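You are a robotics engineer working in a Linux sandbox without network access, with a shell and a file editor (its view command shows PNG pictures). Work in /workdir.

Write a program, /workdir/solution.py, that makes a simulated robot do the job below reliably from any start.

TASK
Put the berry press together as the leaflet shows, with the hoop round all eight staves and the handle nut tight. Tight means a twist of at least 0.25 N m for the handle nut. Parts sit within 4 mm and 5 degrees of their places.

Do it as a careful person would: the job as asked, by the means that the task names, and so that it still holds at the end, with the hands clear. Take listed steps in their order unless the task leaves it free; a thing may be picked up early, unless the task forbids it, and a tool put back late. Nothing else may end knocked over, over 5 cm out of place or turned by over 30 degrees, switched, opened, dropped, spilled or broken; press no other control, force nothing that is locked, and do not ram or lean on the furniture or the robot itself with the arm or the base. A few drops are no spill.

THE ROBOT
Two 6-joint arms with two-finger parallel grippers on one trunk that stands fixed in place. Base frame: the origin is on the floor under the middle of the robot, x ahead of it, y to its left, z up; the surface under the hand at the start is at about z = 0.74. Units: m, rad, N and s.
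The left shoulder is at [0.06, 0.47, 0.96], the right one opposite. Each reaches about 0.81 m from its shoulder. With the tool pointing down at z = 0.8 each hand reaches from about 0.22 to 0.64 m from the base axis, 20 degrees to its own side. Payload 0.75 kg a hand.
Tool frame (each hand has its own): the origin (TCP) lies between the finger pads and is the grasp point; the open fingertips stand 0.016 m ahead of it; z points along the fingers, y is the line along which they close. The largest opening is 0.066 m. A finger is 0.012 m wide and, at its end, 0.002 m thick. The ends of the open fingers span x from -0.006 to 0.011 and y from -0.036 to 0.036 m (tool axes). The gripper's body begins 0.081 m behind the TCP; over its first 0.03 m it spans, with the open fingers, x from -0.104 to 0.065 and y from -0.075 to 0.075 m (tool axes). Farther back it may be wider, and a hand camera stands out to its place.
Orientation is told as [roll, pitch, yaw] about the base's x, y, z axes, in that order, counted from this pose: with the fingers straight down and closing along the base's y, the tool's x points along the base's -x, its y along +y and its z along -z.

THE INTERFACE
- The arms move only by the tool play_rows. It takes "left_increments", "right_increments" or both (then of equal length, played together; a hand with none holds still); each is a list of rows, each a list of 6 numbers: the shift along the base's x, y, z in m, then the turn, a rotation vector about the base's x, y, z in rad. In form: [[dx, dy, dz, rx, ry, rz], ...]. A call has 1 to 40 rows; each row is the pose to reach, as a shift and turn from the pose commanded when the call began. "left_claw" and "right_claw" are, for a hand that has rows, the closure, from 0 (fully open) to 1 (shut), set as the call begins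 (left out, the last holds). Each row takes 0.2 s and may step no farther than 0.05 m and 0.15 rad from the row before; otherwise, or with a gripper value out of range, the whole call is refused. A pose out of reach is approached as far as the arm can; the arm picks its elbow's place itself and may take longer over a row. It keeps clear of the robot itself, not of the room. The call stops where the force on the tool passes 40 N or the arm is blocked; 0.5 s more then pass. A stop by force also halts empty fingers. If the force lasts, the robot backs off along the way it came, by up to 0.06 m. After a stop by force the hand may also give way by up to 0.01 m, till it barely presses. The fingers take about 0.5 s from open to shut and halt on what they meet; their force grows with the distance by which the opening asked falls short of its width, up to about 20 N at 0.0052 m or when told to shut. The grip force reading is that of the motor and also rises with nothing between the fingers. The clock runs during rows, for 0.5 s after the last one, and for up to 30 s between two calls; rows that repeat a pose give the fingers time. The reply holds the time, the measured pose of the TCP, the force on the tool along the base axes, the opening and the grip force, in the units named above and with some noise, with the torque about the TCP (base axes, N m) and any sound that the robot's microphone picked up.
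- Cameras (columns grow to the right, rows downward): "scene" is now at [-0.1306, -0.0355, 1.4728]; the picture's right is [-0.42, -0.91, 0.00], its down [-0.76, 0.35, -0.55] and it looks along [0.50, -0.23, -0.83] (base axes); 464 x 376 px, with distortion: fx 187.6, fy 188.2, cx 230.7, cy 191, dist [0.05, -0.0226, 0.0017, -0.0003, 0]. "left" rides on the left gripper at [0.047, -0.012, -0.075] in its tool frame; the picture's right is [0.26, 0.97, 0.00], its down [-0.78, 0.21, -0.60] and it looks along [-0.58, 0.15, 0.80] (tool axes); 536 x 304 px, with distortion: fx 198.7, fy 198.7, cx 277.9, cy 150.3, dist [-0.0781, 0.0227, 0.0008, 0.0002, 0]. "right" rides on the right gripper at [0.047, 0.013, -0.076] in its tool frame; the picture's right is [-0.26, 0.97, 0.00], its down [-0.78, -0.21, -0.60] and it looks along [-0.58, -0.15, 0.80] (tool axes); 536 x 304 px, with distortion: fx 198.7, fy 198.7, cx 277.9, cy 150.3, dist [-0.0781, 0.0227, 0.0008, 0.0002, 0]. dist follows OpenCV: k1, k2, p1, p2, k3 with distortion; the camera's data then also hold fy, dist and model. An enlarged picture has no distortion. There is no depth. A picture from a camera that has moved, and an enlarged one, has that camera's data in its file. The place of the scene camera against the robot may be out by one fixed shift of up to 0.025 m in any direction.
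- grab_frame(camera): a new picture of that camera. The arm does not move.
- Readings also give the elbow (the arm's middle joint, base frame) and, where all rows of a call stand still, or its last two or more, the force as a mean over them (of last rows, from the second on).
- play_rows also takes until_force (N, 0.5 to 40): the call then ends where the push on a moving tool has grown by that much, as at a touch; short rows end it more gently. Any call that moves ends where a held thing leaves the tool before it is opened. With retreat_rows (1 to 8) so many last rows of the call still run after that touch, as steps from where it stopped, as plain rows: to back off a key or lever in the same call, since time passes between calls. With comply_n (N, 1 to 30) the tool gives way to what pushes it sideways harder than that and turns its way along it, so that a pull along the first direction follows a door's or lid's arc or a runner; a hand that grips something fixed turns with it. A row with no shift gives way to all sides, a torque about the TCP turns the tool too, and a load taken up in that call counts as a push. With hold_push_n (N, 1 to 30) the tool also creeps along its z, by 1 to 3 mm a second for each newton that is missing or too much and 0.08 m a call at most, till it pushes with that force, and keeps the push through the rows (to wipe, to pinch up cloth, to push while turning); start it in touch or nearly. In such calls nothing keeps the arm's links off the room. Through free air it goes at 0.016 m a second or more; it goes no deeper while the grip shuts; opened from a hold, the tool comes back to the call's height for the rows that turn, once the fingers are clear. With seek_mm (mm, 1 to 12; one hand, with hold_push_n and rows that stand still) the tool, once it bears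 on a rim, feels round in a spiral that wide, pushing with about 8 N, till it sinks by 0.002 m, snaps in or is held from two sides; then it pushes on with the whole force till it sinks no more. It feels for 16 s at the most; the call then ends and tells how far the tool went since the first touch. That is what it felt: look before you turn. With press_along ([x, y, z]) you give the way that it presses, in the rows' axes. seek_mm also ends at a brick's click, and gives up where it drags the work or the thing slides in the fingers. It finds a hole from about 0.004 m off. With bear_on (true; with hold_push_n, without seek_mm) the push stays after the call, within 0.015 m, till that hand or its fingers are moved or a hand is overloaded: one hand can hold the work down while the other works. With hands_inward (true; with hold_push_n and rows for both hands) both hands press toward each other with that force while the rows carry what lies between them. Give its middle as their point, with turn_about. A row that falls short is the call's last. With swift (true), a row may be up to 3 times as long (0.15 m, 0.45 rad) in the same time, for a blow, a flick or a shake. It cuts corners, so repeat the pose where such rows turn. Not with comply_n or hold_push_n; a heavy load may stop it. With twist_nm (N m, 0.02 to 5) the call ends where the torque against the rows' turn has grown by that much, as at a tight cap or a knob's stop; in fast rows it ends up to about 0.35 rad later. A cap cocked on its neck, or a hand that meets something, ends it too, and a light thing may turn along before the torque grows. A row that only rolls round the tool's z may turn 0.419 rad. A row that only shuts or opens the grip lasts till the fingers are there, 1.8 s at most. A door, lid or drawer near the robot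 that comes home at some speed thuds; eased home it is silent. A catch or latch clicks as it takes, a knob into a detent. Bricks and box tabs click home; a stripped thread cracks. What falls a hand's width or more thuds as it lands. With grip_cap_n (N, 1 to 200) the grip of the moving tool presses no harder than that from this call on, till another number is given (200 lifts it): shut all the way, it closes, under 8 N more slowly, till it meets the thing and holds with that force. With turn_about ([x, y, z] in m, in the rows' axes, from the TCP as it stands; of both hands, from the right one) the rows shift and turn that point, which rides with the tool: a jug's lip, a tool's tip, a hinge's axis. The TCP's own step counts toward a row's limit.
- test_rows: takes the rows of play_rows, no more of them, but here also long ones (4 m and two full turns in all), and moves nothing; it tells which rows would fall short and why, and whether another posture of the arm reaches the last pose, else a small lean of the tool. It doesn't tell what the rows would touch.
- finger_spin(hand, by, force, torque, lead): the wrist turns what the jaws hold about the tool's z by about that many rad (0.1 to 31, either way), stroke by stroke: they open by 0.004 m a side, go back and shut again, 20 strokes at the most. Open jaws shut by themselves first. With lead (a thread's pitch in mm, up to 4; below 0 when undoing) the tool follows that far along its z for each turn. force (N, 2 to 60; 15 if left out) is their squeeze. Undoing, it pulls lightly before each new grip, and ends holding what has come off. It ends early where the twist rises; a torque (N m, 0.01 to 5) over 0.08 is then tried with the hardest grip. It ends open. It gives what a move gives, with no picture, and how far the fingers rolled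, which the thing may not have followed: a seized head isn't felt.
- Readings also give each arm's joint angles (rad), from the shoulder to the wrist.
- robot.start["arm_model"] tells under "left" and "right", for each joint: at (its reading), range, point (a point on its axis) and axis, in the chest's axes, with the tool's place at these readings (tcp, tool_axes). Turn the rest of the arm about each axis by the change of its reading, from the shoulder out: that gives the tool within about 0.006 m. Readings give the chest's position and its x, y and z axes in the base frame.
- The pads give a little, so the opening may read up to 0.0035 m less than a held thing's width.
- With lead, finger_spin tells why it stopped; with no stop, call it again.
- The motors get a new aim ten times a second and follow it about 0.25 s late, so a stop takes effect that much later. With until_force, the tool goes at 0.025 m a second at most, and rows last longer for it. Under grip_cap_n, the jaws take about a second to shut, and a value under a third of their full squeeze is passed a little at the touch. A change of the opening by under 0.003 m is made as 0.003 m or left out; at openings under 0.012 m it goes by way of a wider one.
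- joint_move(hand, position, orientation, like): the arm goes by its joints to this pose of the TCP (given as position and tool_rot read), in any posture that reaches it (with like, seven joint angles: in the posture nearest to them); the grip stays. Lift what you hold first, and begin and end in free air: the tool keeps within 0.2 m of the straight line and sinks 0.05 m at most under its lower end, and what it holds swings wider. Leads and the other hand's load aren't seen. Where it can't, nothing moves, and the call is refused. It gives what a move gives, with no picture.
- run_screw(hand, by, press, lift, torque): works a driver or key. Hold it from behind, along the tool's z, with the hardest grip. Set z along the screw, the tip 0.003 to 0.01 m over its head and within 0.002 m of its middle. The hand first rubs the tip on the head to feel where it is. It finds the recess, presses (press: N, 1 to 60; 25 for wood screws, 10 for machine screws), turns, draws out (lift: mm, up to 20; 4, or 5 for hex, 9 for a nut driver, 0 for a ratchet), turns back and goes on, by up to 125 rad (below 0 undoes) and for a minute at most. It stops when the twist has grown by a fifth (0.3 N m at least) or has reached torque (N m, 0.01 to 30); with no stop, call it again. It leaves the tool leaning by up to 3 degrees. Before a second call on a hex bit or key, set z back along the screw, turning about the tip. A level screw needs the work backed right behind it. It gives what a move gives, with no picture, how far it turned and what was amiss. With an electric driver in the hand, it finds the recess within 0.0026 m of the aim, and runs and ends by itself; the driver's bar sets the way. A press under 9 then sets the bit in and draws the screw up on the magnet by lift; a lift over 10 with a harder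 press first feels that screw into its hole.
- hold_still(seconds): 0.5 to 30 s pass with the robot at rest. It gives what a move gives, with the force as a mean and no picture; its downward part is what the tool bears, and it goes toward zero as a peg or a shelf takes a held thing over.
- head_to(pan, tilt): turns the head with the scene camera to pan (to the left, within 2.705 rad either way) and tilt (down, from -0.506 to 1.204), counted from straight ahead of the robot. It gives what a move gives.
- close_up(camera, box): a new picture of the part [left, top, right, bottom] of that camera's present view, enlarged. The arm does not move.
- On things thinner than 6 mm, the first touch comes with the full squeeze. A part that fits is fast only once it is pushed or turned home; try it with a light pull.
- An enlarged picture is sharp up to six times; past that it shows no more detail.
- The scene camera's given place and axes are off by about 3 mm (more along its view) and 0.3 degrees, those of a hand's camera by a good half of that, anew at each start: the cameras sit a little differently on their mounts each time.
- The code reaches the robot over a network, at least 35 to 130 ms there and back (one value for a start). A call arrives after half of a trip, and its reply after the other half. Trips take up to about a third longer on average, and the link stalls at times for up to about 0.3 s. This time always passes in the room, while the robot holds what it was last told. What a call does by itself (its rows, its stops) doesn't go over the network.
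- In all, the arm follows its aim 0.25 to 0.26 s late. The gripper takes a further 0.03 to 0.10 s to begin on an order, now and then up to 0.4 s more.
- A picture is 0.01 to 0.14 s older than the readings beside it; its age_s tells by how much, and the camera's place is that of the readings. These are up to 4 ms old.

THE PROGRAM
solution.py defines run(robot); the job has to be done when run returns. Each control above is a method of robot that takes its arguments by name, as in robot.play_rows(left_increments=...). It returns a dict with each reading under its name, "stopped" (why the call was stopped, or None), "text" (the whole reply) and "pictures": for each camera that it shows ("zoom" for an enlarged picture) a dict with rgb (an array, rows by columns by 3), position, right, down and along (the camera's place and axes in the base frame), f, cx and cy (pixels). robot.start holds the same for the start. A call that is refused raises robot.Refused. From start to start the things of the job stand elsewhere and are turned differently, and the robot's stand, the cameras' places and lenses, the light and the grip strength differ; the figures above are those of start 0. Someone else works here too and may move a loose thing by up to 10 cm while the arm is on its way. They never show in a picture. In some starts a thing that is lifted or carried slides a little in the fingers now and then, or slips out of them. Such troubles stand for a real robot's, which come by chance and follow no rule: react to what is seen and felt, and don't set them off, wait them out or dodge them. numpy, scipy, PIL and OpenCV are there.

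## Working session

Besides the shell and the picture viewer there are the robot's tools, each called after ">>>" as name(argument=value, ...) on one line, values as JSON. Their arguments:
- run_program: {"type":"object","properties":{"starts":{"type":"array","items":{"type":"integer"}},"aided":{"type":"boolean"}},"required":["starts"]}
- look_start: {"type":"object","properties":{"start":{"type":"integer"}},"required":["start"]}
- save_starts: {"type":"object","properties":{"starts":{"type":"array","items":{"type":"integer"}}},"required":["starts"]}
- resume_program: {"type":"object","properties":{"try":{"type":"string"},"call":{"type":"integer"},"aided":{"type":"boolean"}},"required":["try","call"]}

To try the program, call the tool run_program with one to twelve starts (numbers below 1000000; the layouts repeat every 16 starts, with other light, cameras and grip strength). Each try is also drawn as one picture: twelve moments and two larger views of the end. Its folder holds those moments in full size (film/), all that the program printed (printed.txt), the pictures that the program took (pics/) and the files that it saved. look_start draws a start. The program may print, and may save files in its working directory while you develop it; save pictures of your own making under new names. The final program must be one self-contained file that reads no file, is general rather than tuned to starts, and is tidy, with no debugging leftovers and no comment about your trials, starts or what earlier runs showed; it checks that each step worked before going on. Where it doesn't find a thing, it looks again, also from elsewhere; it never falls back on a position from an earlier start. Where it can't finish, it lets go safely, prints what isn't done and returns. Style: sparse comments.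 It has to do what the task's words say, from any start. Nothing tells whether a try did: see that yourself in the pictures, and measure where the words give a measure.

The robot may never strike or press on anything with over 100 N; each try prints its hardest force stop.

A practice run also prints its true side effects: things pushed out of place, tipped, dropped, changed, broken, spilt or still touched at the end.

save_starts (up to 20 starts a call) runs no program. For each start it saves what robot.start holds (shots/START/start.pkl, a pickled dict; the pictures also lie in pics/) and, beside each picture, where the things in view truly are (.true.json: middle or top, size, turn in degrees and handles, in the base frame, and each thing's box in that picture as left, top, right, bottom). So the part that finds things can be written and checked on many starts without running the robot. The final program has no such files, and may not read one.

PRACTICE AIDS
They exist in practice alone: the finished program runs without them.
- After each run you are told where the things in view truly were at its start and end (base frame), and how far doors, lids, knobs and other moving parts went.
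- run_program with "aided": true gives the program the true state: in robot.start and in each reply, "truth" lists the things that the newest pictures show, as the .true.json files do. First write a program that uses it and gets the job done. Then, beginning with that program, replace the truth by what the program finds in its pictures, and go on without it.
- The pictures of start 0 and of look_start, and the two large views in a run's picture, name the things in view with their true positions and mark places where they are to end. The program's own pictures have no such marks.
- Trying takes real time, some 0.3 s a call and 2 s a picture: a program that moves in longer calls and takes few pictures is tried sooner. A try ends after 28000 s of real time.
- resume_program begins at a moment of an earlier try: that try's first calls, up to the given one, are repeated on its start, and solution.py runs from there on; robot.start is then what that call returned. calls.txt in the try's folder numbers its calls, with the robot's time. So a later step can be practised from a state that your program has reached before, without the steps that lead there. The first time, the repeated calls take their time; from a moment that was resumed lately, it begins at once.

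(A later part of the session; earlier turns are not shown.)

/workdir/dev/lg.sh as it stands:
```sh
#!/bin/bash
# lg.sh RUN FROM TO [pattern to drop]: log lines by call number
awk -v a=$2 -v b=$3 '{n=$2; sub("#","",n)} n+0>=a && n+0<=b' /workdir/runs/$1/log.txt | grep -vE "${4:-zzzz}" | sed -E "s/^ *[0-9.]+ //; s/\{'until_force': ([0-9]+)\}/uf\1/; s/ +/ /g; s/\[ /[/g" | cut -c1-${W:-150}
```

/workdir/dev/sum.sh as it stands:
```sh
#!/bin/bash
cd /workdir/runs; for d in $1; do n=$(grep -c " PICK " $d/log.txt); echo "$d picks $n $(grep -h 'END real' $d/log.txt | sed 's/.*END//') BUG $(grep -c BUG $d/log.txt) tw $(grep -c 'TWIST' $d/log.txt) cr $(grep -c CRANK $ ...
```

>>> run_program(starts=[108,109,110,111,112,115,117,118])

```text
start 108: the program ran to its end; ended at 1202 s after 943 calls; force stops 0; side effects: none; picture: runs/046_start108/film.png
truly, at the start (base frame, m): screw sleeve middle [0.359, -0.213, 0.775], turned -94.0 degrees; oak pressing disc middle [0.359, -0.313, 0.754], turned 102.0 degrees; spacer block middle [0.398, 0.031, 0.749], turned 108.0 degrees; spacer block middle [0.354, 0.176, 0.749], turned 167.0 degrees; thrust head middle [0.385, -0.458, 0.748], turned -84.0 degrees; brass ring middle [0.377, -0.548, 0.744], turned -98.0 degrees; basket stave middle [0.59, -0.027, 0.79], turned -179.0 degrees; basket stave middle [0.689, 0.228, 0.79], turned 102.0 degrees; basket stave middle [0.308, -0.157, 0.79], turned 75.0 degrees; basket stave middle [0.31, 0.098, 0.79], turned -29.0 degrees; basket stave middle [0.398, -0.11, 0.79], turned -24.0 degrees; basket stave middle [0.462, -0.032, 0.79], turned 71.0 degrees; basket stave middle [0.437, 0.205, 0.79], turned 176.0 degrees; basket stave middle [0.659, -0.148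, 0.79], turned -36.0 degrees; iron hoop middle [0.575, -0.397, 0.748], turned -124.0 degrees; handle nut middle [0.344, -0.071, 0.752], turned 76.0 degrees
truly, at the end (base frame, m): screw sleeve middle [0.496, -0.15, 0.811], turned 161.0 degrees; oak pressing disc middle [0.496, -0.151, 0.86], turned -26.0 degrees; spacer block middle [0.496, -0.15, 0.883], turned 22.0 degrees; spacer block middle [0.496, -0.15, 0.901], turned 65.0 degrees; thrust head middle [0.495, -0.151, 0.918], turned 129.0 degrees; brass ring middle [0.496, -0.149, 0.93], turned 123.0 degrees; basket stave middle [0.454, -0.109, 0.826], turned 135.0 degrees; basket stave middle [0.495, -0.207, 0.826], turned -90.0 degrees; basket stave middle [0.536, -0.191, 0.826], turned 135.0 degrees; basket stave middle [0.553, -0.15, 0.826], turned 0.0 degrees; basket stave middle [0.455, -0.191, 0.826], turned -135.0 degrees; basket stave middle [0.495, -0.092, 0.826], turned 90.0 degrees; basket stave middle [0.536, -0.109, 0.826], turned -135.0 degrees; basket stave middle [0.437, -0.15, 0.826], turned 0.0 degrees; iron hoop middle [0.495, -0.15, 0.864], turned -87.0 degrees; handle nut middle [0.495, -0.15, 0.946], turned 130.0 degrees
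The press is together and its handle nut is tight.

start 109: the program ran to its end; ended at 1141 s after 952 calls; force stops 0; side effects: none; picture: runs/046_start109/film.png
truly, at the start (base frame, m): screw sleeve middle [0.685, -0.223, 0.775], turned -1.0 degrees; oak pressing disc middle [0.357, -0.491, 0.754], turned -46.0 degrees; spacer block middle [0.349, -0.206, 0.749], turned 163.0 degrees; spacer block middle [0.393, 0.115, 0.749], turned 83.0 degrees; thrust head middle [0.579, -0.66, 0.748], turned 76.0 degrees; brass ring middle [0.505, -0.646, 0.744], turned -62.0 degrees; basket stave middle [0.654, -0.302, 0.79], turned 10.0 degrees; basket stave middle [0.325, 0.177, 0.79], turned 112.0 degrees; basket stave middle [0.709, -0.169, 0.79], turned -25.0 degrees; basket stave middle [0.655, -0.371, 0.79], turned -163.0 degrees; basket stave middle [0.418, -0.108, 0.79], turned 177.0 degrees; basket stave middle [0.632, -0.217, 0.79], turned -116.0 degrees; basket stave middle [0.675, 0.139, 0.79], turned 167.0 degrees; basket stave middle [0.393, -0.02, 0.79], turned -175.0 degrees; iron hoop middle [0.564, -0.508, 0.748], turned 177.0 degrees; handle nut middle [0.331, -0.296, 0.752], turned 31.0 degrees
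truly, at the end (base frame, m): screw sleeve middle [0.496, -0.3, 0.811], turned 109.0 degrees; oak pressing disc middle [0.496, -0.3, 0.86], turned -166.0 degrees; spacer block middle [0.496, -0.3, 0.883], turned 147.0 degrees; spacer block middle [0.496, -0.3, 0.901], turned 87.0 degrees; thrust head middle [0.495, -0.3, 0.918], turned 53.0 degrees; brass ring middle [0.495, -0.299, 0.93], turned -2.0 degrees; basket stave middle [0.495, -0.242, 0.826], turned -90.0 degrees; basket stave middle [0.455, -0.341, 0.826], turned -135.0 degrees; basket stave middle [0.495, -0.358, 0.826], turned -90.0 degrees; basket stave middle [0.437, -0.3, 0.826], turned -180.0 degrees; basket stave middle [0.553, -0.3, 0.826], turned -179.0 degrees; basket stave middle [0.536, -0.259, 0.826], turned -135.0 degrees; basket stave middle [0.454, -0.259, 0.826], turned -45.0 degrees; basket stave middle [0.536, -0.341, 0.826], turned 136.0 degrees; iron hoop middle [0.496, -0.299, 0.864], turned 94.0 degrees; handle nut middle [0.495, -0.3, 0.946], turned 126.0 degrees
The press is together and its handle nut is tight.

start 110: the program ran to its end; ended at 1218 s after 994 calls; force stops 0; side effects: none; picture: runs/046_start110/film.png
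truly, at the start (base frame, m): screw sleeve middle [0.356, 0.203, 0.775], turned 70.0 degrees; oak pressing disc middle [0.277, -0.364, 0.754], turned 86.0 degrees; spacer block middle [0.285, 0.103, 0.749], turned 50.0 degrees; spacer block middle [0.561, 0.009, 0.749], turned -128.0 degrees; thrust head middle [0.302, -0.585, 0.748], turned 135.0 degrees; brass ring middle [0.458, -0.598, 0.744], turned -81.0 degrees; basket stave middle [0.618, -0.181, 0.79], turned 173.0 degrees; basket stave middle [0.601, -0.115, 0.79], turned 89.0 degrees; basket stave middle [0.691, 0.163, 0.79], turned -26.0 degrees; basket stave middle [0.37, 0.297, 0.79], turned -114.0 degrees; basket stave middle [0.435, 0.345, 0.79], turned 3.0 degrees; basket stave middle [0.556, -0.076, 0.79], turned -84.0 degrees; basket stave middle [0.324, -0.024, 0.79], turned -10.0 degrees; basket stave middle [0.531, 0.337, 0.746], turned -117.0 degrees; iron hoop middle [0.433, -0.36, 0.748], turned -93.0 degrees; handle nut middle [0.597, -0.296, 0.752], turned 21.0 degrees
truly, at the end (base frame, m): screw sleeve middle [0.446, -0.15, 0.811], turned 127.0 degrees; oak pressing disc middle [0.445, -0.149, 0.86], turned -2.0 degrees; spacer block middle [0.446, -0.15, 0.883], turned -12.0 degrees; spacer block middle [0.446, -0.15, 0.901], turned -149.0 degrees; thrust head middle [0.446, -0.149, 0.918], turned -60.0 degrees; brass ring middle [0.444, -0.15, 0.93], turned 148.0 degrees; basket stave middle [0.388, -0.15, 0.826], turned -180.0 degrees; basket stave middle [0.445, -0.208, 0.826], turned 90.0 degrees; basket stave middle [0.405, -0.19, 0.826], turned 45.0 degrees; basket stave middle [0.404, -0.11, 0.826], turned 135.0 degrees; basket stave middle [0.486, -0.109, 0.826], turned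 45.0 degrees; basket stave middle [0.486, -0.191, 0.826], turned -45.0 degrees; basket stave middle [0.503, -0.15, 0.826], turned 0.0 degrees; basket stave middle [0.445, -0.093, 0.826], turned 90.0 degrees; iron hoop middle [0.446, -0.149, 0.864], turned 93.0 degrees; handle nut middle [0.445, -0.15, 0.946], turned -52.0 degrees
The press is together and its handle nut is tight.

start 111: the program ran to its end; ended at 1153 s after 919 calls; force stops 0; side effects: none; picture: runs/046_start111/film.png
truly, at the start (base frame, m): screw sleeve middle [0.47, 0.215, 0.775], turned -38.0 degrees; oak pressing disc middle [0.386, -0.5, 0.754], turned 155.0 degrees; spacer block middle [0.388, -0.002, 0.749], turned -10.0 degrees; spacer block middle [0.602, -0.189, 0.749], turned 95.0 degrees; thrust head middle [0.323, -0.626, 0.748], turned 164.0 degrees; brass ring middle [0.465, -0.755, 0.744], turned -87.0 degrees; basket stave middle [0.302, 0.011, 0.79], turned 52.0 degrees; basket stave middle [0.331, -0.327, 0.79], turned -171.0 degrees; basket stave middle [0.379, -0.241, 0.79], turned 120.0 degrees; basket stave middle [0.374, -0.104, 0.79], turned -15.0 degrees; basket stave middle [0.559, 0.151, 0.79], turned -155.0 degrees; basket stave middle [0.342, -0.163, 0.79], turned 69.0 degrees; basket stave middle [0.331, -0.088, 0.79], turned 157.0 degrees; basket stave middle [0.716, 0.074, 0.79], turned -176.0 degrees; iron hoop middle [0.587, -0.517, 0.748], turned -92.0 degrees; handle nut middle [0.44, -0.13, 0.752], turned -94.0 degrees
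truly, at the end (base frame, m): screw sleeve middle [0.495, -0.299, 0.811], turned -16.0 degrees; oak pressing disc middle [0.496, -0.3, 0.86], turned 33.0 degrees; spacer block middle [0.495, -0.3, 0.901], turned -124.0 degrees; spacer block middle [0.496, -0.3, 0.883], turned 74.0 degrees; thrust head middle [0.496, -0.299, 0.918], turned 118.0 degrees; brass ring middle [0.495, -0.3, 0.93], turned 41.0 degrees; basket stave middle [0.553, -0.3, 0.826], turned 0.0 degrees; basket stave middle [0.454, -0.34, 0.826], turned 45.0 degrees; basket stave middle [0.536, -0.341, 0.826], turned -45.0 degrees; basket stave middle [0.536, -0.259, 0.826], turned -135.0 degrees; basket stave middle [0.455, -0.26, 0.826], turned 135.0 degrees; basket stave middle [0.437, -0.3, 0.826], turned 0.0 degrees; basket stave middle [0.495, -0.242, 0.826], turned -90.0 degrees; basket stave middle [0.495, -0.357, 0.826], turned 90.0 degrees; iron hoop middle [0.495, -0.299, 0.864], turned -87.0 degrees; handle nut middle [0.495, -0.3, 0.946], turned 133.0 degrees
The press is together and its handle nut is tight.

start 112: the program ran to its end; ended at 1410 s after 1155 calls; force stops 0; side effects: none; picture: runs/046_start112/film.png
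truly, at the start (base frame, m): screw sleeve middle [0.392, 0.131, 0.775], turned 34.0 degrees; oak pressing disc middle [0.537, -0.711, 0.754], turned -31.0 degrees; spacer block middle [0.551, -0.181, 0.749], turned 78.0 degrees; spacer block middle [0.509, 0.193, 0.749], turned 159.0 degrees; thrust head middle [0.379, -0.777, 0.748], turned 82.0 degrees; brass ring middle [0.326, -0.641, 0.744], turned -78.0 degrees; basket stave middle [0.384, -0.083, 0.79], turned 66.0 degrees; basket stave middle [0.398, 0.206, 0.79], turned -57.0 degrees; basket stave middle [0.367, -0.216, 0.79], turned 101.0 degrees; basket stave middle [0.46, 0.167, 0.746], turned 84.0 degrees; basket stave middle [0.315, -0.258, 0.79], turned 93.0 degrees; basket stave middle [0.58, 0.189, 0.746], turned -92.0 degrees; basket stave middle [0.434, -0.156, 0.79], turned -141.0 degrees; basket stave middle [0.31, 0.073, 0.79], turned -122.0 degrees; iron hoop middle [0.453, -0.484, 0.748], turned -24.0 degrees; handle nut middle [0.678, -0.306, 0.752], turned 5.0 degrees
truly, at the end (base frame, m): screw sleeve middle [0.495, -0.299, 0.811], turned 35.0 degrees; oak pressing disc middle [0.494, -0.301, 0.86], turned -65.0 degrees; spacer block middle [0.496, -0.3, 0.883], turned 3.0 degrees; spacer block middle [0.496, -0.301, 0.901], turned 118.0 degrees; thrust head middle [0.496, -0.3, 0.918], turned 144.0 degrees; brass ring middle [0.496, -0.3, 0.93], turned 91.0 degrees; basket stave middle [0.536, -0.259, 0.826], turned 45.0 degrees; basket stave middle [0.495, -0.358, 0.826], turned 91.0 degrees; basket stave middle [0.553, -0.3, 0.826], turned -180.0 degrees; basket stave middle [0.454, -0.341, 0.826], turned -134.0 degrees; basket stave middle [0.495, -0.243, 0.826], turned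 -90.0 degrees; basket stave middle [0.455, -0.259, 0.826], turned 135.0 degrees; basket stave middle [0.536, -0.341, 0.826], turned -44.0 degrees; basket stave middle [0.437, -0.3, 0.826], turned -180.0 degrees; iron hoop middle [0.495, -0.3, 0.864], turned 93.0 degrees; handle nut middle [0.495, -0.3, 0.946], turned -175.0 degrees
The press is together and its handle nut is tight.

start 115: the program ran to its end; ended at 1137 s after 922 calls; force stops 0; side effects: none; picture: runs/046_start115/film.png
truly, at the start (base frame, m): screw sleeve middle [0.424, -0.201, 0.775], turned 167.0 degrees; oak pressing disc middle [0.322, -0.537, 0.754], turned 133.0 degrees; spacer block middle [0.382, -0.046, 0.749], turned -96.0 degrees; spacer block middle [0.334, 0.095, 0.749], turned 5.0 degrees; thrust head middle [0.278, -0.855, 0.748], turned -178.0 degrees; brass ring middle [0.329, -0.707, 0.744], turned -98.0 degrees; basket stave middle [0.607, 0.035, 0.79], turned -37.0 degrees; basket stave middle [0.274, -0.201, 0.79], turned -27.0 degrees; basket stave middle [0.319, -0.415, 0.79], turned 138.0 degrees; basket stave middle [0.667, -0.124, 0.79], turned 76.0 degrees; basket stave middle [0.543, -0.191, 0.79], turned 135.0 degrees; basket stave middle [0.546, 0.112, 0.79], turned -14.0 degrees; basket stave middle [0.562, -0.299, 0.79], turned 50.0 degrees; basket stave middle [0.479, -0.227, 0.79], turned -53.0 degrees; iron hoop middle [0.501, -0.566, 0.748], turned 89.0 degrees; handle nut middle [0.271, -0.307, 0.752], turned -108.0 degrees
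truly, at the end (base frame, m): screw sleeve middle [0.445, -0.35, 0.811], turned -32.0 degrees; oak pressing disc middle [0.446, -0.35, 0.86], turned 138.0 degrees; spacer block middle [0.446, -0.35, 0.883], turned -98.0 degrees; spacer block middle [0.446, -0.35, 0.901], turned 3.0 degrees; thrust head middle [0.444, -0.35, 0.918], turned 123.0 degrees; brass ring middle [0.444, -0.35, 0.93], turned -41.0 degrees; basket stave middle [0.445, -0.408, 0.826], turned -90.0 degrees; basket stave middle [0.503, -0.35, 0.826], turned -180.0 degrees; basket stave middle [0.404, -0.391, 0.826], turned -135.0 degrees; basket stave middle [0.387, -0.35, 0.826], turned 0.0 degrees; basket stave middle [0.486, -0.309, 0.826], turned -135.0 degrees; basket stave middle [0.403, -0.309, 0.826], turned 135.0 degrees; basket stave middle [0.486, -0.391, 0.826], turned 135.0 degrees; basket stave middle [0.445, -0.293, 0.826], turned 90.0 degrees; iron hoop middle [0.444, -0.35, 0.864], turned -87.0 degrees; handle nut middle [0.445, -0.35, 0.946], turned -2.0 degrees
The press is together and its handle nut is tight.

start 117: the program ran to its end; ended at 1149 s after 956 calls; force stops 0; side effects: none; picture: runs/046_start117/film.png
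truly, at the start (base frame, m): screw sleeve middle [0.363, 0.148, 0.775], turned 88.0 degrees; oak pressing disc middle [0.332, -0.416, 0.754], turned 88.0 degrees; spacer block middle [0.29, -0.038, 0.749], turned 175.0 degrees; spacer block middle [0.322, 0.24, 0.749], turned -127.0 degrees; thrust head middle [0.448, -0.663, 0.748], turned 172.0 degrees; brass ring middle [0.374, -0.59, 0.744], turned -76.0 degrees; basket stave middle [0.342, 0.052, 0.79], turned -178.0 degrees; basket stave middle [0.449, 0.231, 0.79], turned 46.0 degrees; basket stave middle [0.605, 0.205, 0.79], turned -102.0 degrees; basket stave middle [0.424, -0.107, 0.79], turned 162.0 degrees; basket stave middle [0.37, -0.035, 0.79], turned -113.0 degrees; basket stave middle [0.565, 0.01, 0.79], turned -129.0 degrees; basket stave middle [0.564, -0.165, 0.79], turned -72.0 degrees; basket stave middle [0.555, -0.211, 0.79], turned 93.0 degrees; iron hoop middle [0.535, -0.415, 0.748], turned 80.0 degrees; handle nut middle [0.287, -0.165, 0.752], turned 66.0 degrees
truly, at the end (base frame, m): screw sleeve middle [0.446, -0.25, 0.811], turned 158.0 degrees; oak pressing disc middle [0.445, -0.249, 0.86], turned -53.0 degrees; spacer block middle [0.445, -0.25, 0.883], turned 174.0 degrees; spacer block middle [0.445, -0.25, 0.901], turned -28.0 degrees; thrust head middle [0.445, -0.25, 0.918], turned 114.0 degrees; brass ring middle [0.444, -0.25, 0.93], turned -44.0 degrees; basket stave middle [0.486, -0.291, 0.826], turned 135.0 degrees; basket stave middle [0.404, -0.209, 0.826], turned -45.0 degrees; basket stave middle [0.445, -0.307, 0.826], turned 90.0 degrees; basket stave middle [0.503, -0.25, 0.826], turned -180.0 degrees; basket stave middle [0.445, -0.192, 0.826],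 turned 90.0 degrees; basket stave middle [0.387, -0.25, 0.826], turned 180.0 degrees; basket stave middle [0.486, -0.209, 0.826], turned 45.0 degrees; basket stave middle [0.404, -0.291, 0.826], turned -135.0 degrees; iron hoop middle [0.445, -0.25, 0.864], turned 93.0 degrees; handle nut middle [0.445, -0.25, 0.946], turned -46.0 degrees
The press is together and its handle nut is tight.

start 118: the program ran to its end; ended at 1794 s after 1417 calls; force stops 0; side effects: none; picture: runs/046_start118/film.png
truly, at the start (base frame, m): screw sleeve middle [0.572, 0.167, 0.775], turned -116.0 degrees; oak pressing disc middle [0.346, -0.33, 0.754], turned -61.0 degrees; spacer block middle [0.612, 0.082, 0.749], turned 123.0 degrees; spacer block middle [0.322, 0.302, 0.749], turned -21.0 degrees; thrust head middle [0.3, -0.523, 0.748], turned -153.0 degrees; brass ring middle [0.44, -0.601, 0.744], turned -121.0 degrees; basket stave middle [0.277, 0.075, 0.79], turned 17.0 degrees; basket stave middle [0.26, -0.15, 0.746], turned 8.0 degrees; basket stave middle [0.283, -0.086, 0.79], turned -41.0 degrees; basket stave middle [0.35, 0.217, 0.79], turned -90.0 degrees; basket stave middle [0.298, 0.16, 0.79], turned -53.0 degrees; basket stave middle [0.608, -0.117, 0.79], turned -140.0 degrees; basket stave middle [0.415, 0.316, 0.79], turned -82.0 degrees; basket stave middle [0.493, 0.34, 0.79], turned -101.0 degrees; iron hoop middle [0.53, -0.399, 0.748], turned -6.0 degrees; handle nut middle [0.388, 0.003, 0.752], turned -93.0 degrees
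truly, at the end (base frame, m): screw sleeve middle [0.444, -0.149, 0.811], turned -49.0 degrees; oak pressing disc middle [0.445, -0.15, 0.86], turned 163.0 degrees; spacer block middle [0.446, -0.15, 0.901], turned -61.0 degrees; spacer block middle [0.446, -0.15, 0.883], turned -126.0 degrees; thrust head middle [0.445, -0.149, 0.918], turned 46.0 degrees; brass ring middle [0.444, -0.15, 0.93], turned 125.0 degrees; basket stave middle [0.486, -0.109, 0.826], turned -135.0 degrees; basket stave middle [0.387, -0.15, 0.826], turned 0.0 degrees; basket stave middle [0.503, -0.15, 0.826], turned 0.0 degrees; basket stave middle [0.445, -0.207, 0.826], turned 90.0 degrees; basket stave middle [0.445, -0.092, 0.826], turned -90.0 degrees; basket stave middle [0.404, -0.191, 0.826], turned -135.0 degrees; basket stave middle [0.486, -0.191, 0.826], turned 136.0 degrees; basket stave middle [0.405, -0.11, 0.826], turned 135.0 degrees; iron hoop middle [0.445, -0.15, 0.864], turned 93.0 degrees; handle nut middle [0.445, -0.15, 0.946], turned 27.0 degrees
The press is together and its handle nut is tight.
```

```bash
cd /workdir; dev/sum.sh '046*' | grep -v "^    HOOP" | cut -c1-560; for d in runs/046*; do echo $d $(grep -h EASE $d/log.txt | sed 's/.*EASE//'); done
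```

```text
046_start108 picks 17  real 2200 BUG 0 tw 1 cr 1: 
 M 0.95  M -0.09  M -0.08 
046_start109 picks 18  real 2114 BUG 0 tw 1 cr 1: 
 M 0.95  M 0.01  M -0.07 
046_start110 picks 18  real 2272 BUG 0 tw 1 cr 1: 
 M 1.21  M 0.03  M -0.03 
046_start111 picks 20  real 2023 BUG 0 tw 1 cr 1: 
 M 0.86  M -0.13  M -0.07 
046_start112 picks 24  real 2603 BUG 0 tw 1 cr 1: [the stave is not where it was x1 @401] 
 M 1.01  M -0.17  M -0.13 
046_start115 picks 20  real 2048 BUG 0 tw 1 cr 1: [the thrust head is not where it was x1 @739] [the pressing disc has been moved x1 @597] 
 M 0.87  M -0.10  M -0.04 
046_start117 picks 20  real 2061 BUG 0 tw 1 cr 1: [the thrust head slipped out of the fingers x1 @771] [the spacer slipped out of the fingers x1 @693] 
 M 0.86  M -0.12  M -0.09 
046_start118 picks 24  real 3098 BUG 0 tw 1 cr 1: [the pressing disc slipped out of the fingers x1 @848] [the sleeve does not lie in the fingers as it should x1 @249] [the spacer does not go in x1 @1110] 
 M 0.91  M -0.11  M -0.08 
runs/046_start108 True [-0.3 -0.2 0.3]
runs/046_start109 True [0.3 0.6 1.6]
runs/046_start110 True [0.3 0.7 1.3]
runs/046_start111 True [0.5 0.3 0.5]
runs/046_start112 True [0.7 0. 1.1] True [-0.5 0.4 1. ]
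runs/046_start115 True [-0.3 -0.2 0.9]
runs/046_start117 True [0.2 0.1 0.2]
runs/046_start118 True [-0.1 -0.7 0.8]
```

View /workdir/runs/046_start118/film.png

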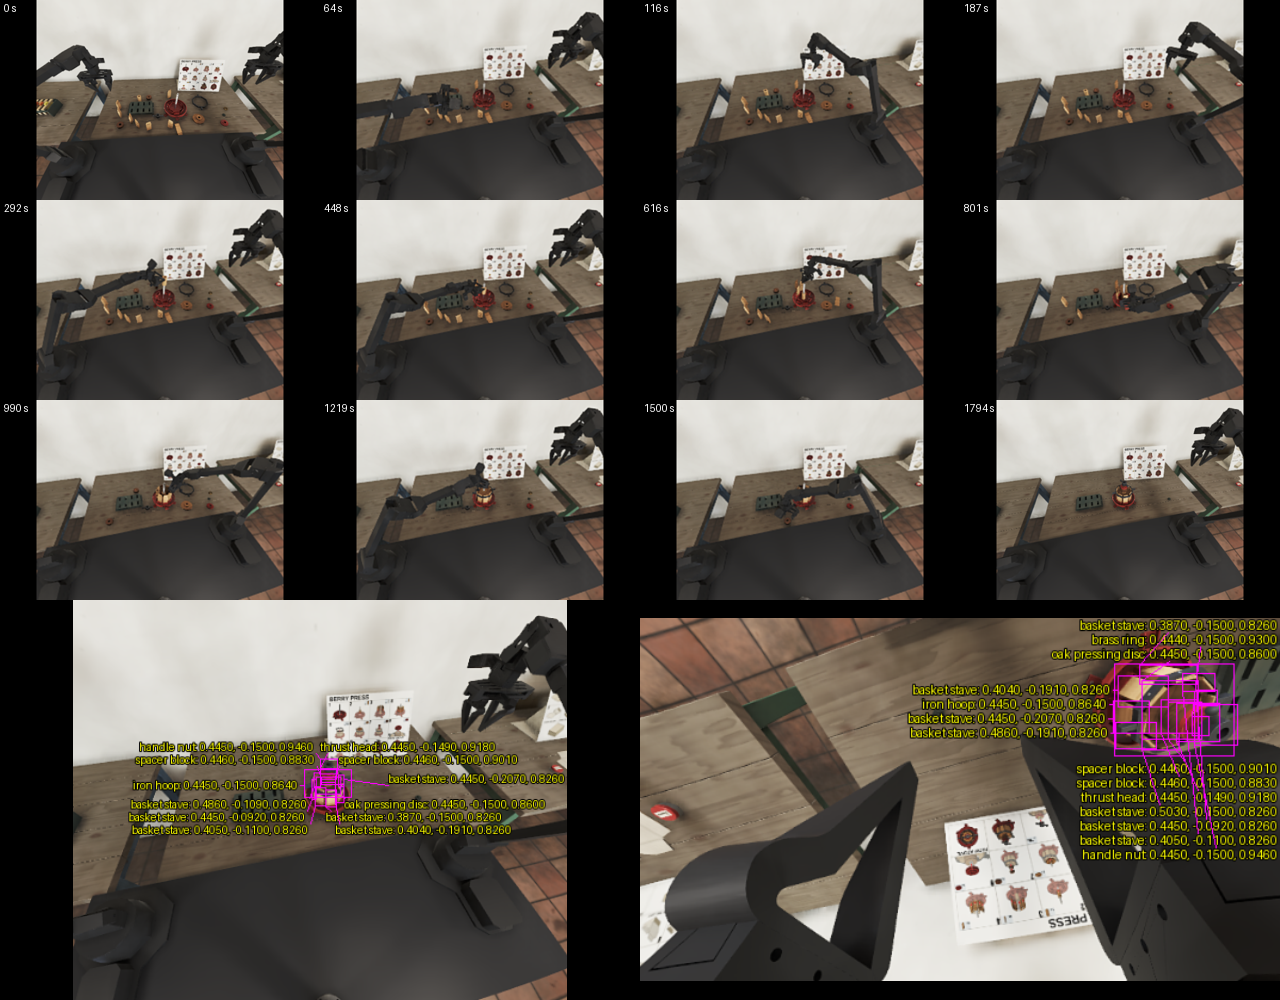

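```bash
cd /workdir; W=135 dev/lg.sh 046_start118 840 1150 "play|press|refit|HEADREST" | head -90
```

```text
#865 found thrust head [293.8 -543. 748. ] rest 0 score 0.95
#883 load sup 0.96 seen 141 [0.6 0.1 -0.2] [0.1 0.3 -0. ] 
#888 load sup 0.82 seen 193 [0.3 -0.1 0.1] [-0.3 0.4 0.1] 
#892 feel left -0.9 [-0.6 -0.7 -0.9]
#897 feel left 4.4 [0.2 0.5 4.4]
#897 lower [0.2 0.5 0.4]
#899 load sup 0.83 seen 87 [0.2 -0. 0. ] [0.2 -0. -0.2] 
#903 PICK spacer left at [318.2 282. 749. ] rest 0 w 54 tilt 54 skew 0 cost 5.5 to [437.4 -169.5 873.5] None real 2017
#922 load sup 0.80 seen 94 [0.4 0.4 -0.6] [-0.1 0.1 0.3] 
#928 load sup 0.80 seen 138 [0.5 0.2 -0.3] [-0. 0.8 0. ] 
#938 feel left 1.3 [-0.1 -0.5 1.2]
#942 feel left 67.9 [-0.4 0.7 67.9]
#942 lower [-0.4 0.7 63.9]
#944 feel left -0.2 [-0.8 0. 0.2]
#950 load sup 0.77 seen 102 [0. 0.1 0.1] [-0. 0.7 0.1] 
#955 feel left -0.7 [-0.8 0.3 -0.6]
#960 feel left 61.0 [1. 0.6 61. ]
#960 lower [1. 0.6 57. ]
#962 feel left 1.0 [0. -1.3 -1.1]
#968 load sup 0.80 seen 83 [0.1 0.1 -0.2] [0. 0.5 -0.1] 
#979 feel left 7.6 [-0.3 0.7 7.6]
#985 load sup 0.72 seen 102 [1.3 0.1 0.1] [0. 6.1 -0.1] 
#990 load sup 0.83 seen 134 [0.2 -0. 0.2] [0.1 0. -0.3] 
#1001 feel left 8.3 [-0.1 0.2 8.3]
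#1007 load sup 0.82 seen 135 [0.1 -0. -0.2] [0.1 0.1 -0.2] 
#1024 feel left 1.9 [-1.9 -1.7 2.1]
#1029 feel left 28.8 [0.2 0.8 28.8]
#1029 lower [0.2 0.8 24.8]
#1033 feel left -5.2 [1.6 -1.2 5.2]
#1039 load sup 0.80 seen 135 [-0.2 0. 0.3] [0. 0.1 -0.1] 
#1049 feel left 7.5 [1.6 2.5 7.5]
#1055 load sup 0.79 seen 164 [0.2 0.2 -0.2] [-0. 0.1 0. ] 
#1060 feel left 11.0 [1. -1. 11.]
#1066 load sup 0.78 seen 163 [-0. -0.1 0.4] [0. 0.1 -0.1] 
#1080 feel left 4.1 [-2.9 -3.5 4. ]
#1086 load sup 0.84 seen 187 [-1.6 -0.6 0.1] [-0.1 -5.2 0.6] 
#1091 load sup 0.74 seen 107 [0.6 0.2 -0.6] [-0.1 0.3 0.2] 
#1098 feel left 7.3 [4. 1.1 7.4]
#1102 creep [0.1 0.3 -2. ]
#1104 load sup 0.76 seen 110 [0. 0.1 -0.1] [-0.1 -0.1 0.2] 
#1109 feel left 12.8 [-3.6 -1.5 12.9]
#1110 TROUBLE the spacer does not go in
#1110 FREE [('spacer', 51.3), (None, 51.9)]
#1119 feel left 12.0 [-0.6 -2.5 12.2]
#1119 lower [-0.6 -2.5 0.2]
#1136 found spacer [313.3 -61.9 749. ] rest 0 score 0.79
#1136 PICK spacer right at [313.3 -61.9 749. ] rest 0 w 54 tilt 0 skew 0 cost 1.2 to [437.4 -169.5 873.5] None real 2458
```

```bash
cd /workdir; W=135 dev/lg.sh 046_start118 928 962 "press|refit|HEADREST" | head -50; W=135 dev/lg.sh 046_start118 1010 1034 "press|refit|HEADREST" | tail -14; for r in 046_start118 046_start117 046_start112 046_start115; do echo $r; grep -h "  lower" runs/$r/log.txt | sed 's/.*lower//' | awk '{gsub(/[][]/,""); if ($3>5) printf "%s ", $3} END{print ""}'; done
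```

```text
#928 load sup 0.80 seen 138 [0.5 0.2 -0.3] [-0. 0.8 0. ] 
#929 play l 1 err [0.2 -0.5 -7.3] [0.5 0.2 -0.1] q 0.84 0.57 F [13.4 -20.7 -0.6] gap 51.6 
#930 play l 1 err [-0.9 0.4 -0.3] [0.2 -0.3 -0. ] q 0.85 0.56 F [13.4 -20. -0.5] gap 51.6 
#931 play l 1 err [-1.6 0.1 0.9] [-0.3 0.2 -0.2] q 0.86 0.55 F [-7.2 9.4 -3.9] gap 51.6 
#932 play l 1 err [0.7 0.7 5.3] [-0.2 -0.4 -0.1] q 0.84 0.56 F [-8.7 15.5 -3. ] gap 51.6 
#933 play l 1 err [2.5 0.5 6.8] [-0.6 -0.6 0.4] q 0.84 0.56 F [-3.3 5.8 1.7] gap 51.6 
#934 play l 1 err [-1.5 -0.3 -2.5] [0.2 0.5 0.2] q 0.84 0.57 F [-0.4 1.6 1.6] gap 51.6 
#935 play l 1 err [-0.6 -0.2 -1.9] [0.2 0.1 -0.4] q 0.84 0.56 F [0.1 -2.5 1.2] gap 51.6 
#936 play l 1 p err [2.2 1.1 1.2] [-0.1 0.1 0.2] q 0.85 0.55 F [8.9 -11. 1.9] gap 51.6 
#937 play l 5 u6 p err [-0.6 -0.1 4.4] [-0.4 -0.2 0. ] q 0.88 0.51 F [2. -3. 3.8] gap 51.6 
#938 play l 2 u6 p err [-0.2 -0.4 1.2] [-0.2 -0.5 -0.2] q 0.88 0.51 F [-3. 3.8 -1.5] gap 51.6 STOP
#938 feel left 1.3 [-0.1 -0.5 1.2]
#939 play l 1 p err [-0.4 0.3 3.3] [-0.1 -0. -0. ] q 0.88 0.52 F [-8.8 13.7 -2.6] gap 51.6 
#940 play l 15 u7 p err [-0.5 0.2 67. ] [-0.2 0.3 0.1] q 0.89 0.51 F [-2.7 6.8 -2.8] gap 51.6 STOP
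#941 play l 1 p err [-0.5 1.2 3.3] [0.1 0.2 -0.1] q 0.88 0.52 F [-8.4 13.2 -2.4] gap 51.5 
#942 play l 1 p err [-0.3 1.1 3.6] [0.2 -0. -0.3] q 0.88 0.52 F [-8.1 14.3 -0.4] gap 51.5 
#942 feel left 67.9 [-0.4 0.7 67.9]
#942 lower [-0.4 0.7 63.9]
#943 play l 1 p err [1. 0. -0.8] [0.1 -0.3 0.3] q 0.88 0.52 F [-6.4 11.2 -2.5] gap 51.5 
#944 play l 3 u12 p err [-0.7 -0.1 0.2] [0.8 0.5 -0.2] q 0.83 0.59 F [-2.1 5.2 -4. ] gap 51.5 
#944 feel left -0.2 [-0.8 0. 0.2]
#945 play l 2 err [0.7 -1.6 9.3] [0.4 -0. -0.2] q 0.74 0.66 F [-1.2 2. -6.2] gap 51.5 
#946 play l 5 mFalse err [1.4 0.5 9.1] [-0.1 -1.4 0.1] q 0.74 0.69 F [-8.7 20.1 -3.6] gap 51.5 
#950 load sup 0.77 seen 102 [0. 0.1 0.1] [-0. 0.7 0.1] 
#951 play l 3 err [0.2 1.2 0.7] [-0.3 0.1 -0.1] q 0.82 0.62 F [2.2 -4. 3.3] gap 51.5 
#952 play l 1 err [1.2 1.2 -2.2] [0.2 0.1 0.3] q 0.81 0.62 F [-5.3 13.7 -0.6] gap 51.5 
#953 play l 1 err [0.3 -0.5 0.1] [-0.1 0.2 0.1] q 0.81 0.62 F [-4.3 9.3 -1.4] gap 51.5 
#954 play l 1 p err [0.1 -0.5 0.9] [-0.4 -0.2 -0. ] q 0.82 0.60 F [4.3 -6.6 2.6] gap 51.5 
#955 play l 6 u6 p err [-0.8 0.3 -0.7] [-0.3 -0.3 -0.1] q 0.87 0.56 F [2.8 -4.7 4.1] gap 51.5 
#955 feel left -0.7 [-0.8 0.3 -0.6]
#956 play l 1 p err [0.2 0.8 0.9] [-0. 0.2 0.2] q 0.86 0.57 F [-6.5 12.8 0.5] gap 51.5 
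#957 play l 14 u7 p err [-0.5 1.3 59.6] [-0.2 -0.1 0.2] q 0.88 0.55 F [-1.6 5.4 -2.8] gap 51.5 STOP
#958 play l 12 u7 p err [-0.8 1.8 57.5] [-0.2 0.4 0.3] q 0.88 0.55 F [-3.2 8.4 -4.1] gap 51.4 STOP
#959 play l 1 p err [1. 0.4 6.4] [0. -0.7 -0.4] q 0.88 0.55 F [-4.9 10.6 1. ] gap 51.4 
#960 play l 1 p err [1.6 0.5 3.1] [-0.2 -0.5 -0. ] q 0.87 0.55 F [-7.2 14.4 0.6] gap 51.4 
#960 feel left 61.0 [1. 0.6 61. ]
#960 lower [1. 0.6 57. ]
#961 play l 1 p err [-1.8 0.5 -3.5] [-0.1 0.6 0.3] q 0.87 0.57 F [-8. 16.8 -2.5] gap 51.4 
#962 play l 5 u12 p err [0.1 -1.4 -1.1] [0.4 0.3 -0.4] q 0.80 0.63 F [-0.4 1.5 -6.7] gap 51.4 
#962 feel left 1.0 [0. -1.3 -1.1]
#1024 feel left 1.9 [-1.9 -1.7 2.1]
#1025 play l 1 p err [0.5 1.4 -4.1] [0.3 -0.2 0.2] q 0.96 0.50 F [2.2 -2.9 4.3] gap 51.3 
#1026 play l 13 u7 p err [0.3 0.6 30.4] [0.2 -0.4 0.6] q 1.01 0.44 F [1.8 -2.3 -4.2] gap 51.3 STOP
#1027 play l 7 u7 p err [0.3 0.4 29.1] [-0.5 -0.7 0.8] q 1.02 0.42 F [0.6 -1.1 -2.3] gap 51.3 STOP
#1028 play l 1 p err [-0. 1.2 3.1] [0.4 0.2 -0.2] q 0.99 0.46 F [-8.4 7.8 0. ] gap 51.3 
#1029 play l 1 p err [-0.1 1.1 2.7] [0.1 0.5 0.1] q 1.00 0.46 F [4.6 -4.5 3.8] gap 51.3 
#1029 feel left 28.8 [0.2 0.8 28.8]
#1029 lower [0.2 0.8 24.8]
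#1030 play l 1 p err [0.3 -0.2 -3.6] [0.2 0.2 0.2] q 1.00 0.45 F [5.7 -6.5 -2. ] gap 51.3 
#1031 play l 11 u12 p err [0.2 0.3 -51. ] [0.6 0.6 0.2] q 0.99 0.46 F [4.9 -5.6 0.9] gap 51.3 STOP
#1032 play l 1 p err [0.1 -0.7 -1.4] [0.4 0.4 0. ] q 0.99 0.46 F [7.5 -9.4 -5.3] gap 51.3 
#1033 play l 10 u12 p err [1.7 -1.3 5.3] [0.5 0.6 0.3] q 0.90 0.55 F [-0.7 1.1 -6.7] gap 51.3 
#1033 feel left -5.2 [1.6 -1.2 5.2]
#1034 play l 2 err [5.1 2. 2.4] [-0.3 0.3 0.4] q 0.88 0.57 F [3.3 -6.3 -4.6] gap 51.3 
046_start118
109.4 103.1 101.5 134.7 107.7 5.5 63.9 57. 24.8 
046_start117

046_start112

046_start115
```

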